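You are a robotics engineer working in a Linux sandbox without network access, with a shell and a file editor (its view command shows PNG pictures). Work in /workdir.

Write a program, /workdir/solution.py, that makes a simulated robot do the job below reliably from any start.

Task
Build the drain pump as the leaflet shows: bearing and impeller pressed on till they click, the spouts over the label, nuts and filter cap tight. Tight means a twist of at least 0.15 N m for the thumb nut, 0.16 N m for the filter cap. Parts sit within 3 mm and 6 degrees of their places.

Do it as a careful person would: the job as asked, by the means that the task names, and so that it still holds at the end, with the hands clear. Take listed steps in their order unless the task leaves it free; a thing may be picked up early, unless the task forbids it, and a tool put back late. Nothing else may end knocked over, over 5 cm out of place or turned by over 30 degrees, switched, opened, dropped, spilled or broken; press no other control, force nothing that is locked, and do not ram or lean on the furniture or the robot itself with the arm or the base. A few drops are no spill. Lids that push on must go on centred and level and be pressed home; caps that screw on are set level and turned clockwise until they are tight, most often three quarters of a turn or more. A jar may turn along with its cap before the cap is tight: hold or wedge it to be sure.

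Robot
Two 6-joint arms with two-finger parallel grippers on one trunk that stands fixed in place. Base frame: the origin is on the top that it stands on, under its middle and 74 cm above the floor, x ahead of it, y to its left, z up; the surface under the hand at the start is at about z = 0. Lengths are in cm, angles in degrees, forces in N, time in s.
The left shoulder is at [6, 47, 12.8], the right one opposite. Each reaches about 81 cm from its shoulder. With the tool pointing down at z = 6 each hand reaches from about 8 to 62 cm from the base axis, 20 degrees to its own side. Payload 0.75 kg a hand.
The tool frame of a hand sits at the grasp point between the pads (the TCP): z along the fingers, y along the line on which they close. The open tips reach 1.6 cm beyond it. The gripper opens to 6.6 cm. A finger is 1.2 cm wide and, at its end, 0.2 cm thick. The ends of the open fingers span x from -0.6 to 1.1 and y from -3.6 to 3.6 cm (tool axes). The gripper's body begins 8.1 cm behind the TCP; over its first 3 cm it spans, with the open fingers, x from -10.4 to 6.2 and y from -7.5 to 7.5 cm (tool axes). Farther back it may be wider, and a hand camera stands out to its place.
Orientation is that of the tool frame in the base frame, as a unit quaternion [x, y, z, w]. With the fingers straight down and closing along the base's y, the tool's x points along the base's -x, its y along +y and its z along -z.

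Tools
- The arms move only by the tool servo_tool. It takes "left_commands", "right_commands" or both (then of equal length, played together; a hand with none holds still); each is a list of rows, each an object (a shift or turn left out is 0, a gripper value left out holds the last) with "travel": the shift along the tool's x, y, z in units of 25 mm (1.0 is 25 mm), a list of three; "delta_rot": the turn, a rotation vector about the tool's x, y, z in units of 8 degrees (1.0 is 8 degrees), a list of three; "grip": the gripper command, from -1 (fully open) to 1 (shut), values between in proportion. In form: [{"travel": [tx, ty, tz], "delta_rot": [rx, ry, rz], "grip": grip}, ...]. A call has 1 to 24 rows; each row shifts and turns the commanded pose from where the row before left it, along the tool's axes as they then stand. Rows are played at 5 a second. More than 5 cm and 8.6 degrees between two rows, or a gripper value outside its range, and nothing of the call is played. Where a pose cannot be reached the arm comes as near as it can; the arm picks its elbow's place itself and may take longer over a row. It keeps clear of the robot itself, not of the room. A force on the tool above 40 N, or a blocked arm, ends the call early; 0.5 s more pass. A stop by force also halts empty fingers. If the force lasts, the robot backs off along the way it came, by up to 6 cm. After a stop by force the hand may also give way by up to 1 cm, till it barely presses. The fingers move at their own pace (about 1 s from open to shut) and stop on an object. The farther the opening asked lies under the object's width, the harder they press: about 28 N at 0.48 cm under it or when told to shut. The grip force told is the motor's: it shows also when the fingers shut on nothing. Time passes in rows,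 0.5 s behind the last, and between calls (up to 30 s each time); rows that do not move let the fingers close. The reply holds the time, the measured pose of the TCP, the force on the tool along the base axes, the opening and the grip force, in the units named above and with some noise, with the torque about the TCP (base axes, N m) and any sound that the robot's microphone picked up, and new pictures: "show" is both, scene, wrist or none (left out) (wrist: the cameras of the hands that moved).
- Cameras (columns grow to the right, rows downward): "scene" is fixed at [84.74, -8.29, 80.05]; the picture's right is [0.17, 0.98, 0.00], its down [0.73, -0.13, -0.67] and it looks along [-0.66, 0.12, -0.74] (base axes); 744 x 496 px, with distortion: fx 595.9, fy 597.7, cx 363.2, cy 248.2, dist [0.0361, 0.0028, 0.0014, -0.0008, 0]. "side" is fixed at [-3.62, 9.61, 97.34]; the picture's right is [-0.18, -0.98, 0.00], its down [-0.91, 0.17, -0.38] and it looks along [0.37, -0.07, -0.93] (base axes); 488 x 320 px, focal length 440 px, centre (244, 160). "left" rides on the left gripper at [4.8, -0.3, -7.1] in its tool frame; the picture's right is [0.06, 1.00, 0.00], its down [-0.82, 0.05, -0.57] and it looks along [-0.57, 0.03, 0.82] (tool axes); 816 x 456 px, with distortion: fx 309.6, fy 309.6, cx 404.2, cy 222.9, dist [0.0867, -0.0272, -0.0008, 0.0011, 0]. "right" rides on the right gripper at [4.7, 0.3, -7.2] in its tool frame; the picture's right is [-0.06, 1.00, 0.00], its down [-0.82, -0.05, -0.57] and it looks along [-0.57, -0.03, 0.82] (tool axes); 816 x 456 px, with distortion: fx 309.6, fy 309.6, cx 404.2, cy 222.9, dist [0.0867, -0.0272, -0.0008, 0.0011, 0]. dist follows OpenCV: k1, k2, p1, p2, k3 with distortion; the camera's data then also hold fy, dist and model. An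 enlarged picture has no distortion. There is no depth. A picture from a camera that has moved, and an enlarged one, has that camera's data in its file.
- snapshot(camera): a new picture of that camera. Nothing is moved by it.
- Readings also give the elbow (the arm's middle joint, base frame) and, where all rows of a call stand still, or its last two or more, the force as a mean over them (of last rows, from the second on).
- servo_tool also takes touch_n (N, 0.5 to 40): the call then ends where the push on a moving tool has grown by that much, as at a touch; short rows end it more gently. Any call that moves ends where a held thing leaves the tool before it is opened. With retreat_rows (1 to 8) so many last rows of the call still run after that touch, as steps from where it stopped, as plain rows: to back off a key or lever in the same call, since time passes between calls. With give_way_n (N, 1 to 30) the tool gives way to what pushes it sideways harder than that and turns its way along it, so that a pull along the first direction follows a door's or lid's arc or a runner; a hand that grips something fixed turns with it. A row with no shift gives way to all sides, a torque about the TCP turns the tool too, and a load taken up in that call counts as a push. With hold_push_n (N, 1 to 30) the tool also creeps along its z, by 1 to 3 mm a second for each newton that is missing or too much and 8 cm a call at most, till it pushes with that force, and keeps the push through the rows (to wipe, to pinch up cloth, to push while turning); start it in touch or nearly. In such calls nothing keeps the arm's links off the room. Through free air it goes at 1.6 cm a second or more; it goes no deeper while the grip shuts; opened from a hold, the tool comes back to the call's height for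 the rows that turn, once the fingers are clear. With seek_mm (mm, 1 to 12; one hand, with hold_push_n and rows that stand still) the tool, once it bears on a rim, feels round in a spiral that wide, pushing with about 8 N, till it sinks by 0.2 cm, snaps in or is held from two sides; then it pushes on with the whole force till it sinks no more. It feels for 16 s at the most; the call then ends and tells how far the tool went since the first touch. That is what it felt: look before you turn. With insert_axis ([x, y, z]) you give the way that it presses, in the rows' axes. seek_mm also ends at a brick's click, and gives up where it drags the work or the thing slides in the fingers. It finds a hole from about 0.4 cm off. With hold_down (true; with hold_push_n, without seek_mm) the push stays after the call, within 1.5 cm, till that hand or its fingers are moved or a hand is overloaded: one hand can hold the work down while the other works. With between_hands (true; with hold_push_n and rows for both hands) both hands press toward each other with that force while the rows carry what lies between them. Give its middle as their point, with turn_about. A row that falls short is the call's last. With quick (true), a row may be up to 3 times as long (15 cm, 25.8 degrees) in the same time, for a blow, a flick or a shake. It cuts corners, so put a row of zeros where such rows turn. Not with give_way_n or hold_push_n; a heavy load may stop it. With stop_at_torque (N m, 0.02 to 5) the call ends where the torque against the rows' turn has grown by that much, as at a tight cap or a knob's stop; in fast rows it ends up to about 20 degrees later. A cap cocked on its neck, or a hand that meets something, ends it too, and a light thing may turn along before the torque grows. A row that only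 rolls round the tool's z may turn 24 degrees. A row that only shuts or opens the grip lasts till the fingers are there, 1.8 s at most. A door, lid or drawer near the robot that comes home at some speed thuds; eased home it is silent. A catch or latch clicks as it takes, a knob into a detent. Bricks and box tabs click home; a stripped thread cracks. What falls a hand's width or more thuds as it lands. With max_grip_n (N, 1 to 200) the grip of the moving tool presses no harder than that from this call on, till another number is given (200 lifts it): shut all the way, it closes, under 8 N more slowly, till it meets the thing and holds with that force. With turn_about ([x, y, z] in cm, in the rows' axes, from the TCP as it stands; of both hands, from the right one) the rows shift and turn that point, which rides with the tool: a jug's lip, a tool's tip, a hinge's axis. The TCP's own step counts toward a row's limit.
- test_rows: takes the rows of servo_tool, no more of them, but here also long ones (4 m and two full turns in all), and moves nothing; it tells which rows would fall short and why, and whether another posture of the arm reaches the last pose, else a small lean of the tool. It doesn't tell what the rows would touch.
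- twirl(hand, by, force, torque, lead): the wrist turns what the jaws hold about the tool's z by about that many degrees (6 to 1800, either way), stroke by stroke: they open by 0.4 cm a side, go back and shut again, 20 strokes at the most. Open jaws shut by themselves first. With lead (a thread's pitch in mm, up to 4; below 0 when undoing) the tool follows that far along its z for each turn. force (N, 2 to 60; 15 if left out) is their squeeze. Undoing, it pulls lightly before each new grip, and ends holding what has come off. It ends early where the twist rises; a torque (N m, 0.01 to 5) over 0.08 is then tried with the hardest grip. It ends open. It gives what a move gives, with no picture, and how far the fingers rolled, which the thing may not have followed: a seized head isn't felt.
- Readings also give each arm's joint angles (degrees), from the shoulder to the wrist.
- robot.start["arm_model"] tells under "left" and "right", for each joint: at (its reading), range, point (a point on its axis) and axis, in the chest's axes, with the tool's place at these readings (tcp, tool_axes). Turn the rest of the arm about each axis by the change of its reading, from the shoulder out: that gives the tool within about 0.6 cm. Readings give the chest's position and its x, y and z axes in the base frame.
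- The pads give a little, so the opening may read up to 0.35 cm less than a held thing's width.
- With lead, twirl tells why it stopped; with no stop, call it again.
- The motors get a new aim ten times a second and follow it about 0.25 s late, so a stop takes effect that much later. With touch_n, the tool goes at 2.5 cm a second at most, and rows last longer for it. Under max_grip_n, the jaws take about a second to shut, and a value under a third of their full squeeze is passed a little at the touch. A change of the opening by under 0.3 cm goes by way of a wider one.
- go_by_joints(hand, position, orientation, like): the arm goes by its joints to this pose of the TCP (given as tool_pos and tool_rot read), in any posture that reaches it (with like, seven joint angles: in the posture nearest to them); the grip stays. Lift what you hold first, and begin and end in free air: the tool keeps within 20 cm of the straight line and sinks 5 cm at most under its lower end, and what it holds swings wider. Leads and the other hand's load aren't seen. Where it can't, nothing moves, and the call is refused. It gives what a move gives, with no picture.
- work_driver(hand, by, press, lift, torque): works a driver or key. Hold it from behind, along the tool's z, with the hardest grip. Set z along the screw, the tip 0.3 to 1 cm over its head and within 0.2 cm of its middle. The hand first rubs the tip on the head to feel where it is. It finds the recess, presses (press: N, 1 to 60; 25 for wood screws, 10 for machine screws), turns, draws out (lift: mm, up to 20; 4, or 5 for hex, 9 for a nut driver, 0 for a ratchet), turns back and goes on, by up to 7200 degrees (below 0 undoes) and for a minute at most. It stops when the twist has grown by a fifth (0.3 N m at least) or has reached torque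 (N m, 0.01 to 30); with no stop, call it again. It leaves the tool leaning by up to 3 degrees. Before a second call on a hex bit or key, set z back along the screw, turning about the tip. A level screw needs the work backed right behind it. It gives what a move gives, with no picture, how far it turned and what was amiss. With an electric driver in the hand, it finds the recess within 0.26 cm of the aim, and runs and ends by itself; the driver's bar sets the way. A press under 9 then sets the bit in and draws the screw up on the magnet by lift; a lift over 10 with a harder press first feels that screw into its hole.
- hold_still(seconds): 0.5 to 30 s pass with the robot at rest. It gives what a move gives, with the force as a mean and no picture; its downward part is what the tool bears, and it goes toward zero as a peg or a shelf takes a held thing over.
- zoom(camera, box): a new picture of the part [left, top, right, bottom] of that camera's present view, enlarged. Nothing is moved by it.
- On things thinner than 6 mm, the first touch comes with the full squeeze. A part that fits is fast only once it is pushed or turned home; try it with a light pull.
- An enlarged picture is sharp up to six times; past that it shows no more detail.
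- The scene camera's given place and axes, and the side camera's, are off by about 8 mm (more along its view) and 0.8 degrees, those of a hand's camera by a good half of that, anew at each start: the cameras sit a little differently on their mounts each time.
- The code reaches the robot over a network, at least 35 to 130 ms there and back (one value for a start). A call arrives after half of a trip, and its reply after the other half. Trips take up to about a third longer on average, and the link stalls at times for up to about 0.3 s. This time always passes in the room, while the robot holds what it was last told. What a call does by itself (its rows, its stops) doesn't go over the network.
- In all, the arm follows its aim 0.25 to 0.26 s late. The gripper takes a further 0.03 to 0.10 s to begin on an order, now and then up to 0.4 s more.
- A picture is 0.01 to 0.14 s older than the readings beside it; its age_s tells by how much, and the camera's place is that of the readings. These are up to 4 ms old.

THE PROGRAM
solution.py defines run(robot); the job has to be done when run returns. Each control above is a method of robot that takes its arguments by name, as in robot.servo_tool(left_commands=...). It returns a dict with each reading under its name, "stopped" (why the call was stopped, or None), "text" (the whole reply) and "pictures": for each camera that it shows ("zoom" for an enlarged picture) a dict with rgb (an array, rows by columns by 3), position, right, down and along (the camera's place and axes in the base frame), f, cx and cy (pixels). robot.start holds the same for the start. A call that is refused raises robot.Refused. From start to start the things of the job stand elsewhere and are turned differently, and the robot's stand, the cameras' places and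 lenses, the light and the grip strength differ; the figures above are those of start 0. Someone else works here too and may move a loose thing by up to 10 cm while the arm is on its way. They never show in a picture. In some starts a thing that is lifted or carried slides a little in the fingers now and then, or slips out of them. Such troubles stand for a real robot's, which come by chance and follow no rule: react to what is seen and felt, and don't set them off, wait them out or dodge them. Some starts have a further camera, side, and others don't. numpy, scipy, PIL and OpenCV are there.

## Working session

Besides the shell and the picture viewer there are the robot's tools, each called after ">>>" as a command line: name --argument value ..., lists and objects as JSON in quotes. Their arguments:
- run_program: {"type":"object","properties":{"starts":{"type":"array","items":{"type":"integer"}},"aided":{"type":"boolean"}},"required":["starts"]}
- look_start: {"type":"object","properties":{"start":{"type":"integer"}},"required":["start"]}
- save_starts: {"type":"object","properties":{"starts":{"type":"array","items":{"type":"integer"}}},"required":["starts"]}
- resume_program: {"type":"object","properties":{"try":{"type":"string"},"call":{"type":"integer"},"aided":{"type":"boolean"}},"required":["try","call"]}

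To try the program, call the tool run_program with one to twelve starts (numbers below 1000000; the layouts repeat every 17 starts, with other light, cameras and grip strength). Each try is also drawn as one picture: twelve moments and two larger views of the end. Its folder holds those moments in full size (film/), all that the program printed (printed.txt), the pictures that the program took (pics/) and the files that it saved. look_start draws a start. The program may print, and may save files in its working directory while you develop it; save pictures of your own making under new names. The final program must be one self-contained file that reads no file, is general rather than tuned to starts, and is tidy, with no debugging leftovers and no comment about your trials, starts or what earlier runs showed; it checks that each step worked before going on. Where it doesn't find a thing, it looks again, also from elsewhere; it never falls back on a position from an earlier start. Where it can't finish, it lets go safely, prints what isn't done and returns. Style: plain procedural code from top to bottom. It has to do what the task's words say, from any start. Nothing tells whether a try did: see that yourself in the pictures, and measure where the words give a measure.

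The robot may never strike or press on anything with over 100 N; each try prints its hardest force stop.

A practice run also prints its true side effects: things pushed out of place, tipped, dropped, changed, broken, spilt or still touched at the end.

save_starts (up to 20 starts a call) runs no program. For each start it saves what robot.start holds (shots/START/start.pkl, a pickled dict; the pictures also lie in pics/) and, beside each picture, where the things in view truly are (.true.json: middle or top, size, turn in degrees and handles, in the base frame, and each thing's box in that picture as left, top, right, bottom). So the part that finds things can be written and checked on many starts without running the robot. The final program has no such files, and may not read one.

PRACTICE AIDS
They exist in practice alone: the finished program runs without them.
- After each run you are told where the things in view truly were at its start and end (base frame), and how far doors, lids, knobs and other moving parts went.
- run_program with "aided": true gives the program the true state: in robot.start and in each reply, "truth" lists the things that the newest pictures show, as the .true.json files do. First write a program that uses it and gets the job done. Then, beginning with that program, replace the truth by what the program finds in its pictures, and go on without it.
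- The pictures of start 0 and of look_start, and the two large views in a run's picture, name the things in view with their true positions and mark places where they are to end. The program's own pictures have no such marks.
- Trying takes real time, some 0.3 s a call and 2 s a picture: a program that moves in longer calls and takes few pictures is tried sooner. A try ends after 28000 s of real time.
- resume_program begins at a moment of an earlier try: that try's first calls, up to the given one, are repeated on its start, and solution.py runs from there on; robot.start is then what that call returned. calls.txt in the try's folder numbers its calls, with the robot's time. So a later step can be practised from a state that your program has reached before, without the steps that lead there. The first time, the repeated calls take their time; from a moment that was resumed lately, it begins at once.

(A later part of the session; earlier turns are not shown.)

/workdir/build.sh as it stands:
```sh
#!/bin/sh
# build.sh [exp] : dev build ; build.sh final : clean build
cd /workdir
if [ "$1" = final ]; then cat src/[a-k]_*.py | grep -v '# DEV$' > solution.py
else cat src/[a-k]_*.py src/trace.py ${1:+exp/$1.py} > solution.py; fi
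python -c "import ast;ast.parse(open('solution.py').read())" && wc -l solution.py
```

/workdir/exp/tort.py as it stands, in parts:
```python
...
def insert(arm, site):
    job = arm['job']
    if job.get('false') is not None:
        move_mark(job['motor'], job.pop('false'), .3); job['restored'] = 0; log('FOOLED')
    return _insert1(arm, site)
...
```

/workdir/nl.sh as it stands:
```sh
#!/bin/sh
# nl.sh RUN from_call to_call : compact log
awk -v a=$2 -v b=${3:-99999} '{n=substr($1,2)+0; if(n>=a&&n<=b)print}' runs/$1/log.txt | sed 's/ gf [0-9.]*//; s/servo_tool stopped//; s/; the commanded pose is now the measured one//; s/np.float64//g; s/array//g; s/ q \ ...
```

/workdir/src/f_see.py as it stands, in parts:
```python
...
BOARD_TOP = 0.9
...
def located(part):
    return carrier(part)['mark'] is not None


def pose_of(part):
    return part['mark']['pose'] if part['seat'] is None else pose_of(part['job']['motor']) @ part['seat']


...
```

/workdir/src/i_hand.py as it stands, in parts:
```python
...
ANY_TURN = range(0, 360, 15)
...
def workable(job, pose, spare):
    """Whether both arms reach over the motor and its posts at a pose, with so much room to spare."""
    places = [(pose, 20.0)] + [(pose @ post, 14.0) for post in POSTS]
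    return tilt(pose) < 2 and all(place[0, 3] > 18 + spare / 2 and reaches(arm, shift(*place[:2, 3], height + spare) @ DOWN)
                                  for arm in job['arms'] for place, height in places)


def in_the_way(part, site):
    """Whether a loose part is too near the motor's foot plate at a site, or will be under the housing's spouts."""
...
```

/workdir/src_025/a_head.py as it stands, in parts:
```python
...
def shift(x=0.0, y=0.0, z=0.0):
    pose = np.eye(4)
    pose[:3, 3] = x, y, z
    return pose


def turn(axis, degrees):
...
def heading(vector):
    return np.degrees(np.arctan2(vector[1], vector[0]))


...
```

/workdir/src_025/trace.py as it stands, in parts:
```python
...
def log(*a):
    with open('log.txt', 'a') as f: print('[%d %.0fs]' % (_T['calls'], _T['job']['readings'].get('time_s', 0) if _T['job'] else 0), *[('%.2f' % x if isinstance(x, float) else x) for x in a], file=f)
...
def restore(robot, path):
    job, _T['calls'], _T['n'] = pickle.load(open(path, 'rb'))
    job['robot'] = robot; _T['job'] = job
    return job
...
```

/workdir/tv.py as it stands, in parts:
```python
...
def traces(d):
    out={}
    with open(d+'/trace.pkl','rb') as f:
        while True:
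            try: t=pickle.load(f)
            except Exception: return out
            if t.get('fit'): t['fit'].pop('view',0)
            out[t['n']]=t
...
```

```bash
cd /workdir; cat src/i_hand.py; cat rc.py tv.py
```

```text
# ---------------------------------------------------------------- picking parts up and putting them down

ANY_TURN = range(0, 360, 15)
ACROSS_SPOUTS = [side + extra for side in (90, 270) for extra in range(-30, 31, 15)]


def make_grip(height, depth, width, opening, turns=ANY_TURN):
    """The fingers meet a part at a height on its axis, where it is so wide, and reach past that by depth."""
    return {'height': height, 'depth': depth, 'width': width, 'opening': opening, 'turns': turns}


GRIPS = {'motor': make_grip(5.1, 0.35, 5.4, 6.6, range(30, 360, 60)),
         'rotor': make_grip(5.6, 0.4, 0.6, 2.5),
         'bearing': make_grip(0.8, 0.3, 2.75, 4.2),
         'impeller': make_grip(1.0, 0.4, 1.55, 3.2, range(45, 360, 90)),
         'ring': make_grip(0.25, 0.3, 6.2, 6.6),
         'housing': make_grip(6.5, 0.5, 5.0, 6.6, ACROSS_SPOUTS),
         'pump': make_grip(11.06, 0.5, 5.0, 6.6, ACROSS_SPOUTS),
         'nut': make_grip(1.0, 0.35, 2.18, 3.8),
         'filter': make_grip(4.5, 0.4, 0.48, 2.5, (0, 180)),
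         'cap': make_grip(1.8, 0.5, 5.8, 6.6)}
SIDE_GRIPS = {'rotor': make_grip(2.6, 0.6, 1.9, 3.6),
              'impeller': make_grip(0.3, 0.4, 3.4, 5.0),
              'housing': make_grip(7.0, 0.4, 5.0, 6.6),
              'filter': make_grip(2.7, 0.8, 3.8, 5.6, range(0, 360, 10))}
STUD_GRIP = make_grip(8.9, 0.4, 0.6, 2.5)
# The tilts at which a part is put down: standing if the hand can do that, or else on its side or on its head.
RESTING_TILTS = (0, 12, -12, 22, -22, 90, -90, 100, -100, 180)


def grasp_pose(grip, spin, lean):
    """The tool's pose in the part's frame."""
    return shift(z=grip['height']) @ turn('z', spin) @ DOWN @ turn('y', lean) @ shift(-TIP[0], 0, grip['depth'] - TIP[2])


def grasps(part, leans, grip):
    """The ways to take a part as (strain, arm, grip, pose of the tool on the part), the easiest first."""
    job, options = part['job'], []
    points, blocks = obstacles(job, part), hand_blocks(grip['opening'])
    floor = points_of(part)[:, 2].min()
    for lean in leans:
        for spin in grip['turns']:
            grasp = grasp_pose(grip, spin, lean)
            pose = pose_of(part) @ grasp
            if tilt(pose) > 125 and abs(pose[2, 1]) < 0.35:
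                repeats = sum(distance(pose, other) < 2 and np.linalg.norm(step_between(pose, other)[3:]) < 0.45 for other in job['tried'])
                extra = (lean / 30) ** 2 + ((180 - tilt(pose)) / 30) ** 2 + 4 * abs(pose[2, 1]) + 2 * repeats
                options += [(strain(arm, pose, blocks, points, floor) + extra, arm, grip, grasp) for arm in job['arms']
                            if reaches(arm, shift(z=2.5) @ pose) and strain(arm, pose @ shift(z=-2.5), blocks, points) < np.inf]
    return sorted((option for option in options if option[0] < np.inf), key=lambda option: option[0])


def height_over(arm, pose):
    return tool_pose(arm)[2, 3] - pose[2, 3]


def line_up(arm, point, mouth):
    """Brings a point of the tool just over where it is at the mouth, a pose of the tool; gives the height of that place.

    The aim lies a little toward the shoulder, since the elbow gives outward when the hand sinks.
    """
    target = apply(mouth, point)
    move(arm, shift(z=0.6) @ mouth, pace=1.2, rest=1)
    settle(arm, shift(z=0.6) @ mouth)
    trim(arm, point, target + 0.07 * unit((arm['shoulder'] - target) * (1, 1, 0)), 0.07)
    tell(arm, 'trimmed %s' % apply(mouth, point))  # DEV
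    return target[2]


def thread_in(arm, point, mouth, goal):
    """Goes through a narrow place, the mouth, toward the goal (both poses of the tool)."""
    height = line_up(arm, point, mouth)
    path = [lowered(arm, joints_of(arm), point, height + rise) for rise in (0.2, -0.1, -0.3)]
    drive(arm, path + path_through(arm, [goal], 0.5, path[-1]), rest=1)


def sink(arm, point, height, **options):
    """Lowers a point of the tool to a height by the shoulder alone, so that it doesn't skid if it meets something."""
    joints = joints_of(arm)
    start = apply(chain(arm, joints)[0], point)[2]
    heights = np.linspace(start, height, int(abs(start - height) / 0.4) + 2)[1:]
    drive(arm, [lowered(arm, joints, point, height) for height in heights], rest=1, **options)


def descend(arm, goal):
    """Goes straight to a pose and corrects what the joints' friction leaves over, unless something is in the way."""
    move(arm, goal, pace=1.0, rest=1)
    if height_over(arm, goal) < 0.6:
        settle(arm, goal, 0.2, 2)


def back_off(arm, length):
    """Draws the hand back along its fingers, and on if what was left of a push keeps it short."""
    goal = within_reach(arm, tool_pose(arm) @ shift(z=-length))
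    move(arm, goal, pace=1.2, rest=1)
    settle(arm, goal, 0.8, 2)


def pick_up(part, arm, grip, grasp):
    """Takes a part and lifts it; tells whether it is in the fingers."""
    make_way(arm)
    planned = pose_of(part) @ grasp
    part['job']['tried'].append(planned)
    travel(arm, planned @ shift(z=-4.5), gap=grip['opening'])
    if not look(arm, part) and not look_afresh(arm, part, [2.0]):
        return False
    goal = pose_of(part) @ grasp
    if distance(goal, planned) > 1.5 or np.linalg.norm(step_between(planned, goal)[3:]) > 0.2:
        return False
    if grip['opening'] - grip['width'] < 1:
        top = min(part['model']['points'][:, 2].max() - grip['height'], 1.0) + grip['depth']
        thread_in(arm, TIP, goal @ shift(z=-top), goal)
    else:
        move(arm, goal @ shift(z=-2), pace=1.5)
        descend(arm, goal)
    tell(arm, 'down %s' % apply(goal, TIP)); truth(arm['job'], part['kind'])  # DEV
    if height_over(arm, goal) > 0.8 or not max(grip['width'] - 0.45, 0.15) < set_gap(arm, 0) < grip['width'] + 0.25:
        tell(arm, 'MISSED')  # DEV
        part['job']['empty'] += [centre_of(part)] * (reading(arm, 'finger_gap') < 0.15)
        set_gap(arm, grip['opening'])
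        back_off(arm, 4)
        suspect(part, pose_of(part))
        return False
    tell(arm, 'shut')  # DEV
    arm['held'], arm['hold'] = part, inverse(tool_pose(arm)) @ pose_of(part)
    arm['hold'][1, 3] -= apply(arm['hold'], (0, 0, grip['height']))[1]
    move(arm, within_reach(arm, shift(z=2.4) @ tool_pose(arm)), pace=1.5, rest=1)
    return still_holds(arm)


def let_go(arm, length=3.5):
    """Opens the fingers while easing off any push, and draws them back."""
    pose = tool_pose(arm)
    drive(arm, [joints_of(arm)], gap=reading(arm, 'finger_gap') + 0.9, rest=2)
    arm['held'] = None
    back_off(arm, length - height_over(arm, pose))


def set_down_pose(arm, part, hold, spots, angles):
    """The tool's pose that best puts a held part on one of the spots, tilted by the first of the angles that allows it."""
    points, blocks = obstacles(arm['job'], part), hand_blocks(GRIPS[part['kind']]['opening'])
    spots = [spot for spot in spots if stretch(arm, spot) < 56]
    for angle in (angle for angle in angles if tilt(inverse(hold) @ turn('y', angle)) > 115):
        for spot in spots[:3] + spots[3:60:6]:
            poses = []
            for spin in [0] if part is arm['job']['motor'] else range(0, 360, 20):
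                pose = spot @ turn('z', spin) @ inverse(hold) @ turn('y', angle)
                poses.append(shift(z=BOARD_TOP - apply(pose @ hold, part['model']['points'])[:, 2].min()) @ pose)
            costs = [strain(arm, pose, blocks, points) + strain(arm, shift(z=3) @ pose, blocks, points) for pose in poses]
            if min(costs) < np.inf:
                return poses[int(np.argmin(costs))]
    return None


def set_down(arm, spots):
    """Puts the held part down on one of the spots."""
    part = arm['held']
    look_at_held(arm)
    goal = set_down_pose(arm, part, arm['hold'], spots, RESTING_TILTS)
    if goal is None:
        goal = tool_pose(arm)
    travel(arm, shift(z=2.2) @ goal)
    if not still_holds(arm):
        return
    look_at_held(arm)
    bottom = apply(goal @ arm['hold'], part['model']['points'])[:, 2].min()
    goal = shift(z=BOARD_TOP - bottom - 0.1) @ goal
    move(arm, goal, pace=0.8, rest=1)
    if height_over(arm, goal) > 0.3:
        move(arm, goal, rest=1)
    tell(arm, 'set down')  # DEV
    pose = tool_pose(arm) @ arm['hold']
    let_go(arm, 4.5)
    suspect(part, swung(shift(z=BOARD_TOP - pose[2, 3]) @ pose, pose[:3, 2], UP) if tilt(pose) < 45 else pose)


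def free_spots(part, site=WORKPLACE):
    """Places on the board where a part is clear of the others and of the pump's site, the best first."""
    job, radius = part['job'], np.hypot(*part['model']['points'][:, :2].T).max()
    points, options = np.vstack([obstacles(job, part), job['rack']]), []
    for spot in (shift(x, y, BOARD_TOP) for x in np.arange(22.5, 41, 2.5) for y in np.arange(-37.5, 38, 2.5)):
        room = min(np.linalg.norm(points[:, :2] - spot[:2, 3], axis=1).min(), distance(spot, site) - 11) - radius
        if room > 0.8 and 20 < min(stretch(arm, spot) for arm in job['arms']) < 52:
            options.append((8 / min(room, 7) + distance(spot, pose_of(part)) / 25, spot))
    return [spot for _, spot in sorted(options, key=lambda option: option[0])]


def relocate(part, spots):
    """Tries to take a part and put it on one of the spots, as nearly upright as it can; tells whether there is a way."""
    kind, fallen = part['kind'], tilt(pose_of(part)) > 45
    grips = [GRIPS[kind], SIDE_GRIPS.get(kind, GRIPS[kind])][::-1 if fallen else 1]
    leans = (0, -10, 10) if SYMMETRY[kind] == 360 and not fallen else range(-180, 180, 10)
    options = grasps(part, leans, grips[0]) or grasps(part, leans, grips[1])
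    for angle in RESTING_TILTS:
        for _, arm, grip, grasp in options[:16]:
            if set_down_pose(arm, part, inverse(grasp), spots, [angle]) is not None:
                log('RELOCATE', part['kind'], arm['name'], _, 'lean', 180 - tilt(grasp), 'tool tilt', 180 - tilt(pose_of(part) @ grasp), 'to', angle)  # DEV
                if pick_up(part, arm, grip, grasp):
                    set_down(arm, spots)
                return True
    return False


def workable(job, pose, spare):
    """Whether both arms reach over the motor and its posts at a pose, with so much room to spare."""
    places = [(pose, 20.0)] + [(pose @ post, 14.0) for post in POSTS]
    return tilt(pose) < 2 and all(place[0, 3] > 18 + spare / 2 and reaches(arm, shift(*place[:2, 3], height + spare) @ DOWN)
                                  for arm in job['arms'] for place, height in places)


def in_the_way(part, site):
    """Whether a loose part is too near the motor's foot plate at a site, or will be under the housing's spouts."""
    plate, points = MODELS['motor']['solids'][0]['planes'], apply(inverse(site), points_of(part))
    plate = plate[np.abs(plate[:, 2]) < 0.5]
    return carrier(part) is not part['job']['motor'] and (
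        (points @ plate[:, :3].T + plate[:, 3]).max(axis=1).min() < (0.9 if part['kind'] == 'collar' else 2.0)
        or part['kind'] in ('nut', 'filter', 'cap') and np.hypot(*points[:, :2].T).min() < 9.3)


def place_motor(job, stuck=()):
    """Stands the motor level where both arms reach it, clear of the stuck parts, after moving other parts off that site."""
    motor = job['motor']
    sites = [shift(x, y, BOARD_TOP) @ turn('z', spin) for x in (23, 24.5, 26) for y in (-3, -1.5, 0, 1.5, 3) for spin in ANY_TURN]
    sites = [site for site in sites if workable(job, site, 0.0 if stuck else 2.0) and not any(in_the_way(part, site) for part in stuck)]
    for _ in range(14):
        find(job, [motor])
        settled = tilt(pose_of(motor)) < 2 and not any(located(part) and in_the_way(part, pose_of(motor)) for part in stuck)
        if not sites or settled and (stuck or workable(job, pose_of(motor), 0.0)):
            return
        ways = grasps(motor, (0, -10, 10), GRIPS[motor['kind']])[:6]
        costs = [sum(9 if part['kind'] in ('collar', 'ring') else 1 for part in resting_parts(job) if in_the_way(part, site))
                 + distance(site, WORKPLACE) / 4 + np.linalg.norm(step_between(pose_of(motor), site)[3:]) / 8
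                 + 20 * all(strain(arm, site @ grasp) == np.inf for _, arm, _, grasp in ways) for site in sites]
        site = sites[int(np.argmin(costs))]
        blockers = [part for part in resting_parts(job) if in_the_way(part, site) and part['kind'] != 'collar']
        log('SITE', site[:2, 3], heading(site[:3, 0]), len(sites), [part['kind'] for part in blockers])  # DEV
        if not (relocate(blockers[0], free_spots(blockers[0], site)) if blockers else relocate(motor, [site])):
            sites = [other for other in sites if other is not site and not any(in_the_way(part, other) for part in blockers[:1])]


def liftable(job):
    """Whether the pump can be lifted: by its spigot until the ring covers that, by its neck once a nut holds the housing."""
    fitted = [part['kind'] for part in job['parts'] if part['seat'] is not None]
    return 'nut' in fitted if job['motor']['kind'] == 'pump' else 'ring' not in fitted


def astray(job, limit):
    """Whether the pump should go back, being tilted, or awkwardly placed and more than limit (cm) from the workplace."""
    pose = pose_of(job['motor'])
    return job['restored'] < 5 and (tilt(pose) > 3 or distance(pose, WORKPLACE) > limit and not workable(job, pose, 0.0))


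def restore_pump(job):
    """Takes the pump back to the workplace; while it can't be lifted, it is slid there by a stud."""
    motor = job['motor']
    job['restored'] += 1
    if liftable(job):
        place_motor(job)
        return
    way, blocks, points = shift(*(WORKPLACE - pose_of(motor))[:2, 3]), hand_blocks(STUD_GRIP['opening']), obstacles(job)
    poses = [pose_of(motor) @ post @ grasp_pose(STUD_GRIP, spin, 0) for post in POSTS for spin in ANY_TURN]
    cost, arm, pose = min(((strain(arm, pose, blocks, points) + strain(arm, shift(z=2) @ way @ pose) + distance(pose, WORKPLACE),
                            arm, pose) for arm in job['arms'] for pose in poses), key=lambda option: option[0])
    if cost == np.inf:
        raise RuntimeError('the pump is out of reach')
    make_way(arm)
    travel(arm, shift(z=3) @ pose, gap=STUD_GRIP['opening'])
    descend(arm, pose)
    if set_gap(arm, 0) > 0.15:
        tell(arm, 'DRAG')  # DEV
        move(arm, way @ pose, pace=0.6, rest=1)
        suspect(motor, way @ pose_of(motor), 2.0)
    else:
        suspect(motor, pose_of(motor))
    let_go(arm)


def clear_round(part):
    """Moves the nearest thing that can be moved away from a part that the fingers can't get at."""
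    job, motor, place = part['job'], part['job']['motor'], centre_of(part)[:2]
    gaps = [(np.linalg.norm(points_of(other)[:, :2] - place, axis=1).min(), other) for other in resting_parts(job)
            if other is not part and other['seat'] is None and other['kind'] != 'collar']
    for gap, other in sorted(gaps, key=lambda entry: entry[0]):
        if gap < 6 and other is motor and liftable(job):
            return place_motor(job, [part])
        if gap < 6 and other is not motor and relocate(other, free_spots(other)):
            return None
    raise RuntimeError(f"there is no way to take the {part['kind']}")


# rc.py RUN KIND n...: recognise on traced cells
import sys
exec(open('/workdir/solution.py').read())
from tv import traces
from PIL import Image, ImageDraw
src=open('/workdir/dev.py').read(); exec(src[src.index('def overlay'):src.index('def traces')]); exec(src[src.index('def view_of'):])
def colour_of(kind,pose,view):
    eye, pixels = view['pose'][:3, 3], project(view, apply(pose, MODELS[kind]['points']))
    grid = np.stack(np.meshgrid(*np.linspace(pixels.min(axis=0), pixels.max(axis=0), 24).T), axis=2)
    far = apply(view['pose'], 200 * np.dstack([(grid - view['centre']) / view['f'], np.ones((24, 24))]).reshape(-1, 3))
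    inside = hides(MODELS[kind], apply(inverse(pose), eye), apply(inverse(pose), far)) & in_view(view, far)
    c=np.median(sample(view['image'], grid).reshape(-1, 3)[inside], axis=0); l=np.log(c+4); return c,l[[0,2]]-l[1]
if __name__=='__main__':
  T=traces('runs/'+sys.argv[1]); kind=sys.argv[2]; ims=[]
  for n in sys.argv[3:]:
    t=T[int(n)]; v=view_of(t); c=[float(x) for x in t['name'].split()[1:]]; place=board_place(*c[:2]) if c[2]<2 else np.array(c)+(0,0,.5)
    fits=[]
    for tipped in (False,True):
        fits+=matches(MODELS[kind],stances(kind,place,tipped),spread(5,.5,10,10) if tipped else spread(5,.3,2,5),v,6.5,(),4+4*tipped,lambda p:has_colour(kind,p,v))
    fits.sort(key=lambda f:-f['score'])
    for f in fits[:3]: print(n,'%.2f'%f['score'],f['count'],f['pose'][:3,3],'%.0f'%tilt(f['pose']),has_colour(kind,f['pose'],v),*colour_of(kind,f['pose'],v))
    ims.append(overlay(v,[(MODELS[kind],f['pose']) for f in fits[:1]],t['text']))
  sheet(ims,'pics/m.png',2,.8)
# tv.py rundir n1 n2 ... : sheet of traced views -> pics/m.png   (env C cols, S scale, RAW=1 no overlay)
import sys,pickle,os,cv2,numpy as np
from PIL import Image,ImageDraw
def traces(d):
    out={}
    with open(d+'/trace.pkl','rb') as f:
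        while True:
            try: t=pickle.load(f)
            except Exception: return out
            if t.get('fit'): t['fit'].pop('view',0)
            out[t['n']]=t
if __name__=='__main__':
    ims=[]
    for a in sys.argv[1:]:
        if not a.isdigit(): T=traces(a if '/' in a else 'runs/'+a); continue
        t=T[int(a)]; im=np.ascontiguousarray((255*(cv2.imdecode(t['jpg'],1)/255.)**float(os.environ.get('G',.6))).astype('uint8'))
        for k,P in enumerate(t['pts'] if not os.environ.get('RAW') else []):
            for x,y in P: cv2.circle(im,(int(round(x*8)),int(round(y*8))),8,[(255,0,255),(0,255,255),(255,255,0),(255,80,0)][k%4],-1,cv2.LINE_AA,3)
        im=Image.fromarray(im)
        if 'tool' in t['view']: im=im.rotate(180)
        sc=float(os.environ.get('S',.6)); im=im.resize((int(im.width*sc),int(im.height*sc)),Image.LANCZOS)
        ImageDraw.Draw(im).text((3,3),t['text'],fill=(255,255,0),font_size=13); ims.append(im)
    cols=min(len(ims),int(os.environ.get('C',3))); w=max(i.width for i in ims);h=max(i.height for i in ims)
    M=Image.new('RGB',(w*cols,h*((len(ims)+cols-1)//cols)))
    for k,i in enumerate(ims): M.paste(i,(w*(k%cols),h*(k//cols)))
    M.save('pics/m.png')
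```

```bash
cd /workdir; cat > /tmp/y.py <<'E'
import sys; sys.path.insert(0,'.')
from rc import *
for t in traces(sys.argv[1]):
    if t['fit'] and ('motor' in t['name'] or 'pump' in t['name']) and t['n']<int(sys.argv[2]):
        p=t['fit']['pose']; print(t['text'], p[:3,3].round(1), round(np.degrees(np.arctan2(p[1,0],p[0,0]))))
E
python /tmp/y.py 026_start186 400
```

```text
Traceback (most recent call last):
  File "/tmp/y.py", line 3, in <module>
    for t in traces(sys.argv[1]):
             ~~~~~~^^^^^^^^^^^^^
  File "/workdir/tv.py", line 6, in traces
    with open(d+'/trace.pkl','rb') as f:
         ~~~~^^^^^^^^^^^^^^^^^^^^^
FileNotFoundError: [Errno 2] No such file or directory: '026_start186/trace.pkl'
```

```bash
cd /workdir; python /tmp/y.py runs/026_start186 380 | cut -c1-120
```

```text
Traceback (most recent call last):
  File "/tmp/y.py", line 4, in <module>
    if t['fit'] and ('motor' in t['name'] or 'pump' in t['name']) and t['n']<int(sys.argv[2]):
       ~^^^^^^^
TypeError: 'int' object is not subscriptable
```

```bash
cd /workdir; sed -i 's/for t in traces(sys.argv\[1\]):/for t in traces(sys.argv[1]).values():/' /tmp/y.py; cp /tmp/y.py yaw.py; python yaw.py runs/026_start186 380 | cut -c1-120
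```

```text
005 lead motor s=0.61 p=0.66 n=921 [17.   2.7  0.9] -90
018 rough motor s=0.55 p=0.61 n=951 [18.5  2.   0.8] -87
019 motor s=0.57 p=0.62 n=952 [18.5  2.   0.9] -87
049 motor s=0.63 p=0.64 n=825 [17.2  2.2  0.8] -90
050 held motor s=0.51 p=0.52 n=759 [17.1  2.6  2.1] -90
051 held motor s=0.66 p=0.63 n=757 [23.2 -0.1  3.6] 30
052 rough motor s=0.76 p=0.78 n=969 [22.9 -0.1  0.8] 30
053 motor s=0.76 p=0.78 n=969 [22.9 -0.1  0.8] 30
060 motor s=0.77 p=0.78 n=573 [23.  -0.1  0.8] 30
061 motor s=0.73 p=0.74 n=571 [23.1 -0.1  0.9] 30
065 motor s=0.77 p=0.76 n=537 [23.1 -0.1  0.9] 30
066 motor s=0.74 p=0.74 n=659 [23.1 -0.2  0.9] 30
068 rough motor s=0.69 p=0.68 n=1052 [17.  -6.1  0.9] 29
069 motor s=0.70 p=0.68 n=1052 [17.  -6.1  0.9] 29
083 motor s=0.09 p=0.12 n=443 [23.  -0.9  1.1] 31
084 rough motor s=0.12 p=0.15 n=356 [24.1 -2.7  0.9] 32
085 motor s=0.18 p=0.18 n=395 [23.7 -2.3  0.9] 30
093 lead motor s=0.68 p=0.65 n=859 [16.9 -6.1  0.9] 29
094 rough motor s=0.69 p=0.68 n=1048 [17.  -6.1  0.8] 29
095 motor s=0.69 p=0.68 n=1048 [17.  -6.1  0.8] 29
102 motor s=0.63 p=0.61 n=581 [17.  -6.2  0.8] 29
103 held motor s=0.37 p=0.38 n=397 [16.9 -6.3  1.1] 29
104 held motor s=0.32 p=0.33 n=368 [17.2 -6.8  1.2] 26
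105 held motor s=0.33 p=0.34 n=383 [23.1  1.   1.9] 28
106 held motor s=0.37 p=0.37 n=389 [22.8  0.3  1.4] 30
107 rough motor s=0.78 p=0.78 n=932 [23.1 -0.   0.8] 30
108 motor s=0.78 p=0.79 n=932 [23.1 -0.   0.8] 30
114 motor s=0.77 p=0.77 n=447 [23.1 -0.   0.9] 30
115 motor s=0.72 p=0.72 n=521 [23.1 -0.   0.9] 30
119 motor s=0.65 p=0.67 n=730 [23.2 -0.   0.9] 30
121 motor s=0.35 p=0.33 n=399 [21.9  0.7  0.9] 29
122 rough motor s=0.24 p=0.29 n=631 [23.6 -2.1  0.9] 30
123 motor s=0.18 p=0.19 n=625 [23.9 -2.4  1. ] 31
129 lead motor s=0.65 p=0.65 n=1030 [21.9  1.   0.9] 30
130 rough motor s=0.79 p=0.78 n=1042 [21.9  0.9  0.9] 30
131 motor s=0.78 p=0.77 n=1042 [21.9  0.9  0.9] 30
137 motor s=0.68 p=0.71 n=701 [21.9  0.9  0.9] 30
138 motor s=0.73 p=0.75 n=773 [22.2  1.   0.9] 30
290 motor s=0.70 p=0.71 n=847 [22.2  1.1  0.9] 30
318 motor s=0.67 p=0.41 n=112 [22.2  1.1  0.9] 30
319 motor s=0.69 p=0.55 n=164 [22.2  1.2  0.9] 30
323 pump s=0.70 p=0.70 n=274 [22.2  1.1  0.9] 30
324 pump s=0.70 p=0.69 n=243 [22.2  1.3  0.9] 30
343 pump s=0.69 p=0.69 n=654 [22.4  1.9  0.9] 24
347 pump s=0.68 p=0.68 n=489 [22.3  1.9  0.9] 24
348 pump s=0.65 p=0.66 n=496 [22.4  1.9  0.9] 24
352 pump s=0.40 p=0.38 n=179 [22.4  1.9  0.9] 24
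353 rough pump s=0.42 p=0.40 n=178 [22.4  1.9  0.9] 24
354 pump s=0.39 p=0.36 n=181 [22.3  1.9  0.8] 23
360 lead pump s=0.58 p=0.58 n=837 [22.3  1.8  0.9] 24
361 rough pump s=0.62 p=0.62 n=861 [22.3  1.9  0.9] 24
362 pump s=0.63 p=0.64 n=862 [22.3  1.9  0.9] 24
371 pump s=0.39 p=0.36 n=175 [22.3  1.9  0.9] 24
372 rough pump s=0.40 p=0.38 n=175 [22.3  1.9  0.8] 24
373 pump s=0.39 p=0.37 n=175 [22.3  2.   0.7] 24
379 lead pump s=0.59 p=0.61 n=887 [22.4  1.8  0.9] 24
```

```bash
cd /workdir; sed -i "s/('motor' in t\['name'\] or 'pump' in t\['name'\])/any(k in t['name'] for k in sys.argv[3:] or ['motor','pump'])/" yaw.py; python yaw.py runs/026_start186 380 housing | cut -c1-120; W=160 ./nl.sh 026_start186 289 345 | grep -v cell | head -60
```

```text
006 lead housing s=0.77 p=0.79 n=656 [ 43.5 -28.5   0.8] 174
030 rough housing s=0.79 p=0.81 n=637 [ 43.3 -30.2   0.6] 173
031 housing s=0.83 p=0.83 n=636 [ 43.3 -30.2   0.6] 173
140 housing s=0.80 p=0.82 n=434 [ 43.6 -28.7   0.8] 174
223 lead housing s=0.70 p=0.66 n=301 [ 27.3 -11.3   0.8] 76
225 rough housing s=0.58 p=0.59 n=611 [ 27.3 -11.3   0.8] 76
226 housing s=0.57 p=0.57 n=611 [ 27.3 -11.3   0.8] 76
229 housing s=0.59 p=0.61 n=614 [ 27.4 -11.3   0.8] 76
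255 housing s=0.56 p=0.56 n=599 [ 27.3 -11.3   0.8] 76
260 housing s=0.61 p=0.61 n=553 [ 27.3 -11.3   0.8] 76
286 housing s=0.59 p=0.61 n=606 [ 27.3 -11.3   0.8] 76
291 housing s=0.60 p=0.60 n=597 [ 27.4 -11.3   0.8] 76
316 housing s=0.73 p=0.71 n=473 [ 27.3 -11.3   0.9] 76
317 held housing s=0.67 p=0.67 n=409 [22.6  1.2  9.4] 30
320 fitted housing s=0.70 p=0.70 n=402 [22.3  1.1  5.4] 29
[289 451s] DROP housing right [ 28.69 -10.57 11.43] axis [-0.51 0.66] gap 4.88 F [-5.3, -8.5, -4.0] T [-0.03, -0.06, -0.08] q6 -15.9
[290 453s] ! servo_tool None ['heard: thud']
[292 455s] LOSE housing [ 28.61 -10.05 21.14]
[294 460s] VISIT right [ 28.61 -10.05 1.9 ] [ 25.2 -16.05 17.75]
[301 492s] VISIT right [23. -5. 1.9] [ 19.29 -11.28 17.39]
[314 555s] VISIT right [ 43. -15. 1.9] [ 31.79 -18.99 17.39]
[316 574s] VISIT right [ 33. -25. 1.9] [ 27.67 -29.35 18.08]
[320 606s] VISIT right [ 23. -25. 1.9] [ 19.53 -31.2 17.5 ]
[323 622s] VISIT left [23. 5. 1.9] [20.86 17.04 17.11]
[327 659s] VISIT right [ 13. -15. 1.6] [ 10.74 -26.96 17.07]
[332 695s] VISIT left [43. 5. 1.9] [40.62 16.8 17.01]
[335 727s] VISIT left [13. 5. 1.6] [15.12 16.96 17.53]
[338 759s] VISIT left [33. 15. 1.9] [23.81 22.72 17.46]
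[343 794s] VISIT right [ 23. -35. 1.9] [ 17.47 -39.61 17.72]
```

View /workdir/runs/026_start186/film.png

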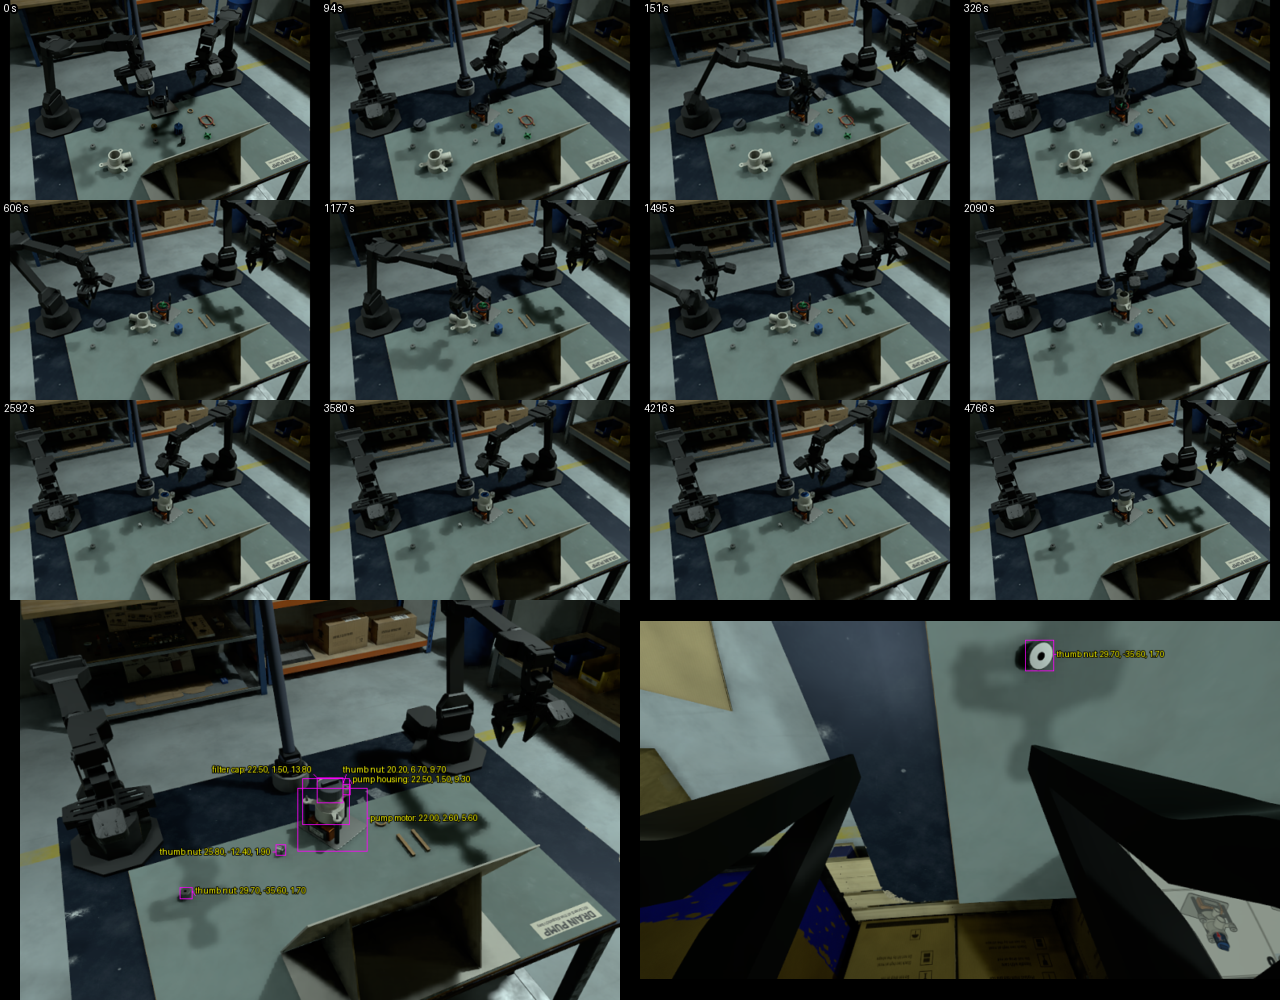

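```bash
cd /workdir; grep "collar\|SITE\|CHECKPOINT" runs/026_start178/log.txt | sed 's/  */ /g; s/ d \[.*//' | cut -c1-110 | head -30;  grep "CHECKPOINT\|LOSE\|MISSED" runs/026_start178/log.txt | tail -22; W=150 ./nl.sh 026_start178 0 81 | grep -v "cell\|rivals\|rough" | head -70
```

```text
[64 74s] #051 lead collar s=0.91 p=0.93 n=235 [22.14 7.35 0.88] tilt 0.8
[81 147s] CHECKPOINT motor real 458 cpu 113
[81 147s] SITE [23. -1.5] 135.00 27 []
[101 173s] SITE [23. -1.5] 135.00 27 []
[120 201s] #072 rough collar s=0.82 p=0.81 n=218 [22.22 7.45 1.09] tilt 0.8
[121 201s] #073 collar s=0.82 p=0.80 n=217 [22.21 7.45 1.09] tilt 0.9
[122 201s] SITE [23. -1.5] 135.00 27 []
[143 231s] SITE [23. -1.5] 135.00 27 []
[161 258s] #089 collar s=0.86 p=0.87 n=219 [22.51 7.42 1.06] tilt 0.8
[162 258s] CHECKPOINT rotor real 616 cpu 124
[175 282s] #093 collar s=0.90 p=0.91 n=229 [22.5 7.29 1.11] tilt 0.4
[201 321s] #108 collar s=0.90 p=0.90 n=230 [22.39 7.29 1.11] tilt 0.5
[212 338s] #113 collar s=0.86 p=0.85 n=232 [22.57 7.6 1.16] tilt 0.7
[214 338s] SITE [23. 0.] 135.00 27 []
[234 367s] SITE [23. 0.] 135.00 27 []
[253 390s] SITE [23. 0.] 135.00 27 []
[273 421s] SITE [23. 0.] 135.00 27 []
[294 453s] SITE [23. 0.] 135.00 27 []
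[312 477s] SITE [23. 0.] 135.00 27 []
[332 505s] SITE [23. 0.] 135.00 27 []
[350 529s] SITE [23. 0.] 135.00 27 []
[370 558s] SITE [23. 0.] 135.00 27 []
[390 589s] SITE [23. 0.] 135.00 27 []
[412 623s] SITE [23. 0.] 135.00 27 []
[431 651s] SITE [23. 0.] 135.00 27 []
[451 681s] SITE [23. 0.] 135.00 27 []
[470 709s] SITE [23. 0.] 135.00 27 []
[491 739s] SITE [23. 0.] 135.00 27 []
[511 770s] SITE [23. 0.] 135.00 27 []
[533 804s] SITE [23. 0.] 135.00 27 []
[58 66s] LOSE nut [22.99  8.05  0.02]
[81 147s] CHECKPOINT motor real 458 cpu 113
[162 258s] CHECKPOINT rotor real 616 cpu 124
[190 303s] LOSE motor [23.06 -1.55  0.89]
[1608 2497s] CHECKPOINT bearing real 3561 cpu 424
[1676 2584s] CHECKPOINT impeller real 3689 cpu 435
[1698 2618s] CHECKPOINT ring real 3747 cpu 439
[1722 2665s] CHECKPOINT housing real 3845 cpu 443
[1742 2700s] CHECKPOINT nut real 3913 cpu 447
[1752 2718s] LOSE nut [ 28.7  -14.04  10.23]
[1774 2744s] LOSE nut [ 20.86 -12.48  13.79]
[1891 2933s] CHECKPOINT filter real 4527 cpu 469
[1902 2954s] LOSE filter [25.73  6.31 22.  ]
[1966 3079s] CHECKPOINT cap real 4756 cpu 506
[3 4s] #001 fingers s=0.91 p=0.74 n=147 [35.78 40.01 19.06] tilt 159.7
[5 5s] #002 fingers s=0.90 p=0.68 n=130 [36.03 40.06 18.64] tilt 159.5
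[8 9s] #003 fingers s=0.94 p=0.70 n=135 [ 36.39 -40.14 19.13] tilt 159.6
[10 11s] #004 fingers s=0.98 p=0.75 n=128 [ 36.04 -40.06 18.82] tilt 159.6
[20 11s] #005 lead motor s=0.67 p=0.72 n=1094 [21.59 -8.79 0.31] tilt 0.7
[20 11s] #006 lead housing s=0.75 p=0.76 n=594 [ 31.09 -36.24 -0.13] tilt 0.8
[20 11s] #007 lead ring s=0.85 p=0.85 n=278 [31.63 11.77 0.98] tilt 0.7
[20 11s] #008 lead filter s=0.59 p=0.65 n=557 [34.53 27.58 0.85] tilt 0.8
[20 11s] #009 lead impeller s=0.71 p=0.75 n=426 [43.43 2.43 0.56] tilt 1.0
[20 11s] #010 lead bearing s=0.66 p=0.67 n=313 [26.14 24.97 0.74] tilt 1.4
[20 11s] #011 lead cap s=0.72 p=0.75 n=440 [ 39.99 -12.85 0.39] tilt 0.8
[20 11s] #012 lead rotor s=0.79 p=0.80 n=227 [30.17 4.07 0.61] tilt 0.8
[20 11s] #013 lead nut s=0.77 p=0.76 n=302 [ 43.43 -33.04 0.6 ] tilt 2.2
[20 11s] #014 lead nut s=0.77 p=0.76 n=296 [ 19.74 -21.96 0.55] tilt 1.6
[20 11s] #015 lead nut s=0.53 p=0.47 n=302 [22.99 8.05 0.02] tilt 5.7
[21 38s] VISIT right [21.57 -8.74 3.55] [ 19.4 -20.78 17.77]
[23 38s] #017 motor s=0.76 p=0.72 n=948 [ 22.09 -10.26 0.99] tilt 2.0 d [ 0.49 -1.47 0.68 -0.4 2.32 -4.35]
[25 38s] #019 nut s=0.85 p=0.86 n=252 [ 20.25 -23.61 0.94] tilt 3.0 d [ 0.52 -1.65 0.39 1.58 -0.83 0.22]
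[27 38s] #021 nut s=0.40 p=0.39 n=311 [25.73 5.83 2.18] tilt 172.7 d [ 2.74 -2.22 2.16 -175.72 -12.72 -16.03]
[28 43s] VISIT right [ 31.44 -37.37 3.46] [ 24.87 -39.54 18.08]
[30 43s] #023 housing s=0.86 p=0.87 n=648 [ 31.9 -38.21 0.66] tilt 0.4 d [ 0.81 -1.97 0.79 -0.91 0.62 -4.02]
[32 43s] #025 nut s=0.85 p=0.82 n=289 [ 44.18 -35.79 0.89] tilt 0.5 d [ 0.75 -2.75 0.29 -1.45 2.24 0.64]
[34 43s] #027 nut s=0.85 p=0.85 n=300 [ 20.97 -23.41 0.93] tilt 0.4 d [ 0.55 -0.02 -0.06 -2.22 2.55 -13.91]
[35 49s] VISIT left [31.63 11.76 1.23] [25.57 21.97 17.45]
[37 49s] #029 ring s=0.81 p=0.82 n=278 [31.96 9.34 2.54] tilt 4.9 d [ 0.33 -2.42 1.55 -5.45 1.2 -0.44]
[39 49s] #031 filter s=0.69 p=0.73 n=520 [33.14 25.25 0.58] tilt 4.8 d [-1.39 -2.32 -0.26 -5.28 1.33 4.35]
[41 49s] #033 impeller s=0.79 p=0.84 n=390 [44.49 3.14 0.89] tilt 0.4 d [ 1.06 0.71 0.33 -0.64 0.92 3.83]
[43 49s] #035 bearing s=0.90 p=0.90 n=266 [25.61 24.72 0.86] tilt 3.4 d [-0.53 -0.25 0.12 -1.69 -1.48 -2.19]
[45 49s] #037 rotor s=0.68 p=0.63 n=225 [30.75 4.21 0.9 ] tilt 0.7 d [ 0.58 0.14 0.29 0.02 -0.13 -0.1 ]
[47 58s] VISIT right [ 39.97 -12.85 2.29] [ 30.73 -20.51 17.27]
[49 58s] #039 impeller s=0.80 p=0.81 n=388 [44.77 0.77 0.87] tilt 0.2 d [ 0.6 -2.74 -0.02 -0.2 0.01 -5.04]
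[51 58s] #041 cap s=0.77 p=0.76 n=434 [ 39.98 -13.28 0.78] tilt 0.1 d [-0.01 -0.43 0.39 -0.51 0.53 0.84]
[52 58s] #042 nut s=0.85 p=0.84 n=294 [ 43.56 -33.76 1. ] tilt 0.2 d [-0.04 0.05 0.1 0.16 0.08 -0.41]
[54 66s] VISIT left [22.91 8.01 0.88] [20.85 20.12 16.8 ]
[55 66s] #043 bearing s=0.91 p=0.92 n=262 [25.28 24.56 0.93] tilt 0.3 d [-0.05 0.08 0.03 -0.17 0.33 1.42]
[56 66s] #044 rotor s=0.84 p=0.79 n=225 [30. 3.49 0.86] tilt 1.1 d [ 0.12 -0.11 -0.04 -1.05 -0.31 -2.54]
[57 66s] #045 nut
[58 66s] LOSE nut [22.99 8.05 0.02]
[59 74s] VISIT left [22.99 8.05 1.9 ] [19.42 14.1 17.68]
[64 74s] #051 lead collar s=0.91 p=0.93 n=235 [22.14 7.35 0.88] tilt 0.8
[65 103s] VISIT left [13. 15. 1.6] [12.02 21.67 17.83]
[76 103s] #053 lead nut s=0.69 p=0.74 n=299 [ 15.53 -31.25 0.42] tilt 20.8
[76 103s] #054 lead nut s=0.56 p=0.52 n=298 [ 36.56 -36.74 1.82] tilt 91.1
[78 147s] VISIT right [ 15.22 -31.3 1.23] [ 12.02 -37.4 17.56]
[79 147s] #055 nut s=0.87 p=0.86 n=292 [ 19.6 -23.15 1.02] tilt 0.4 d [-0.02 -0.23 0.12 -1.15 1.45 -1.69]
[81 147s] #057 nut s=0.78 p=0.77 n=305 [ 15.18 -32.53 0.36] tilt 19.4 d [-0.35 -1.27 -0.05 -1.31 1.28 0.58]
[81 147s] CHECKPOINT motor real 458 cpu 113
[81 147s] SITE [23. -1.5] 135.00 27 []
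[81 147s] RELOCATE motor right 0.53 lean 0.00 tool tilt 0.09 to 0
```

View /workdir/runs/026_start178/film.png

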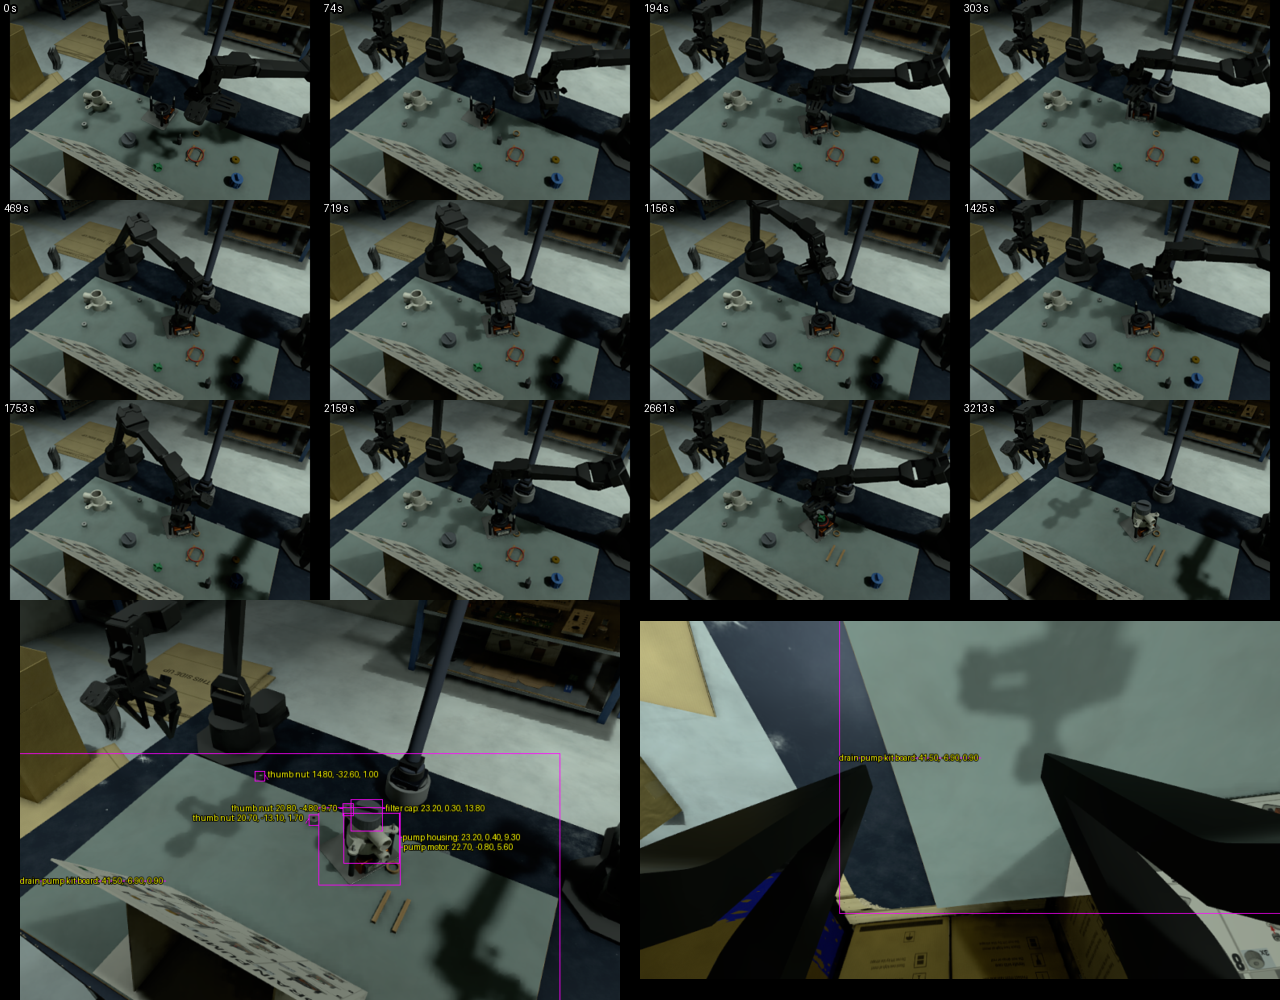

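```bash
cd /workdir; ./build.sh; cat > /tmp/s.py <<'E'
import sys,glob; sys.path.insert(0,'.')
from rc import *
class R: pass
for run in sorted(glob.glob('runs/02[56]_start*')):
    f=glob.glob(run+'/ck_motor_*.pkl')
    if not f: continue
    job=restore(R(),f[0])
    col=[p for p in job['parts'] if p['kind']=='collar'][0]; ring=[p for p in job['parts'] if p['kind']=='ring'][0]
    n=int(run.split('start')[1])
    out=[]
    sites=[shift(x, y, BOARD_TOP) @ turn('z', spin) for x in (23,24.5,26) for y in (-3,-1.5,0,1.5,3) for spin in ANY_TURN]
    for spare in (0,1,2):
        ok=[s for s in sites if workable(job,s,spare)]
        fr=[s for s in ok if not (located(col) and in_the_way(col,s)) and not in_the_way(ring,s)]
        out.append((len(ok),len(fr)))
        if n==178: print(spare,[(tuple(s[:2,3].round(1).tolist()),round(heading(s[:3,0]))) for s in fr])
    print(run[5:],n%17,pose_of(col)[:2,3] if located(col) else None,pose_of(ring)[:2,3],out, open(run+'/log.txt').read().count('RELOCATE motor'))
E
python /tmp/s.py
```

```text
2081 solution.py
025_start51 0 None [34.07 19.27] [(69, 69), (39, 39), (27, 27)] 1
025_start52 1 [22.54 17.97] [31.96 21.67] [(69, 69), (42, 42), (27, 27)] 1
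025_start53 2 [23.11 12.83] [32.61 16.28] [(69, 67), (39, 37), (27, 26)] 1
025_start54 3 [23.38 10.35] [33.08 13.33] [(69, 53), (39, 30), (27, 22)] 1
025_start55 4 [24.76 23.12] [34.07 27.14] [(69, 69), (42, 42), (27, 27)] 1
025_start56 5 [24.11 17.12] [33.76 20.27] [(69, 69), (42, 42), (27, 27)] 1
025_start57 6 [25.36  9.96] [34.87 13.46] [(69, 49), (45, 32), (27, 19)] 1
025_start58 7 [26.54 10.49] [34.67 15.17] [(69, 54), (39, 29), (27, 20)] 1
025_start59 8 [22.42  7.57] [31.67 11.43] [(69, 7), (42, 4), (27, 1)] 1
025_start60 9 [25.7   8.62] [34.76 15.8 ] [(69, 26), (45, 17), (27, 10)] 2
025_start61 10 [22.86  8.82] [32.45 14.08] [(69, 24), (39, 12), (27, 7)] 1
025_start62 11 [24.02 16.77] [33.58 20.3 ] [(69, 69), (42, 42), (27, 27)] 1
026_start170 0 [24.81 15.66] [34.24 19.34] [(69, 69), (45, 45), (27, 27)] 1
026_start171 1 [22.58 17.77] [31.98 21.37] [(69, 69), (48, 48), (30, 30)] 1
026_start172 2 [23.07 12.66] [32.6  16.11] [(69, 67), (42, 40), (27, 26)] 1
026_start173 3 [23.12 10.3 ] [32.81 13.25] [(69, 53), (39, 30), (27, 22)] 1
026_start174 4 [24.49 23.19] [33.87 27.21] [(69, 69), (42, 42), (27, 27)] 1
026_start175 5 [24.41 17.22] [34.02 20.4 ] [(69, 69), (42, 42), (27, 27)] 1
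026_start177 7 [24.61 11.42] [35.23 15.27] [(69, 63), (45, 41), (27, 25)] 2
0 [((23.0, -1.5), 150), ((23.0, 0.0), 180), ((24.5, 0.0), 180)]
1 [((23.0, -1.5), 150)]
2 []
026_start178 8 [22.14  7.35] [31.53 11.39] [(69, 3), (39, 1), (27, 0)] 74
026_start180 10 [21.63 12.18] [32.32 14.09] [(69, 67), (45, 44), (27, 26)] 2
026_start181 11 [24.01 16.82] [33.52 20.33] [(69, 69), (42, 42), (27, 27)] 1
026_start186 16 [25.92 14.14] [35.4  17.73] [(69, 69), (42, 42), (27, 27)] 2
```

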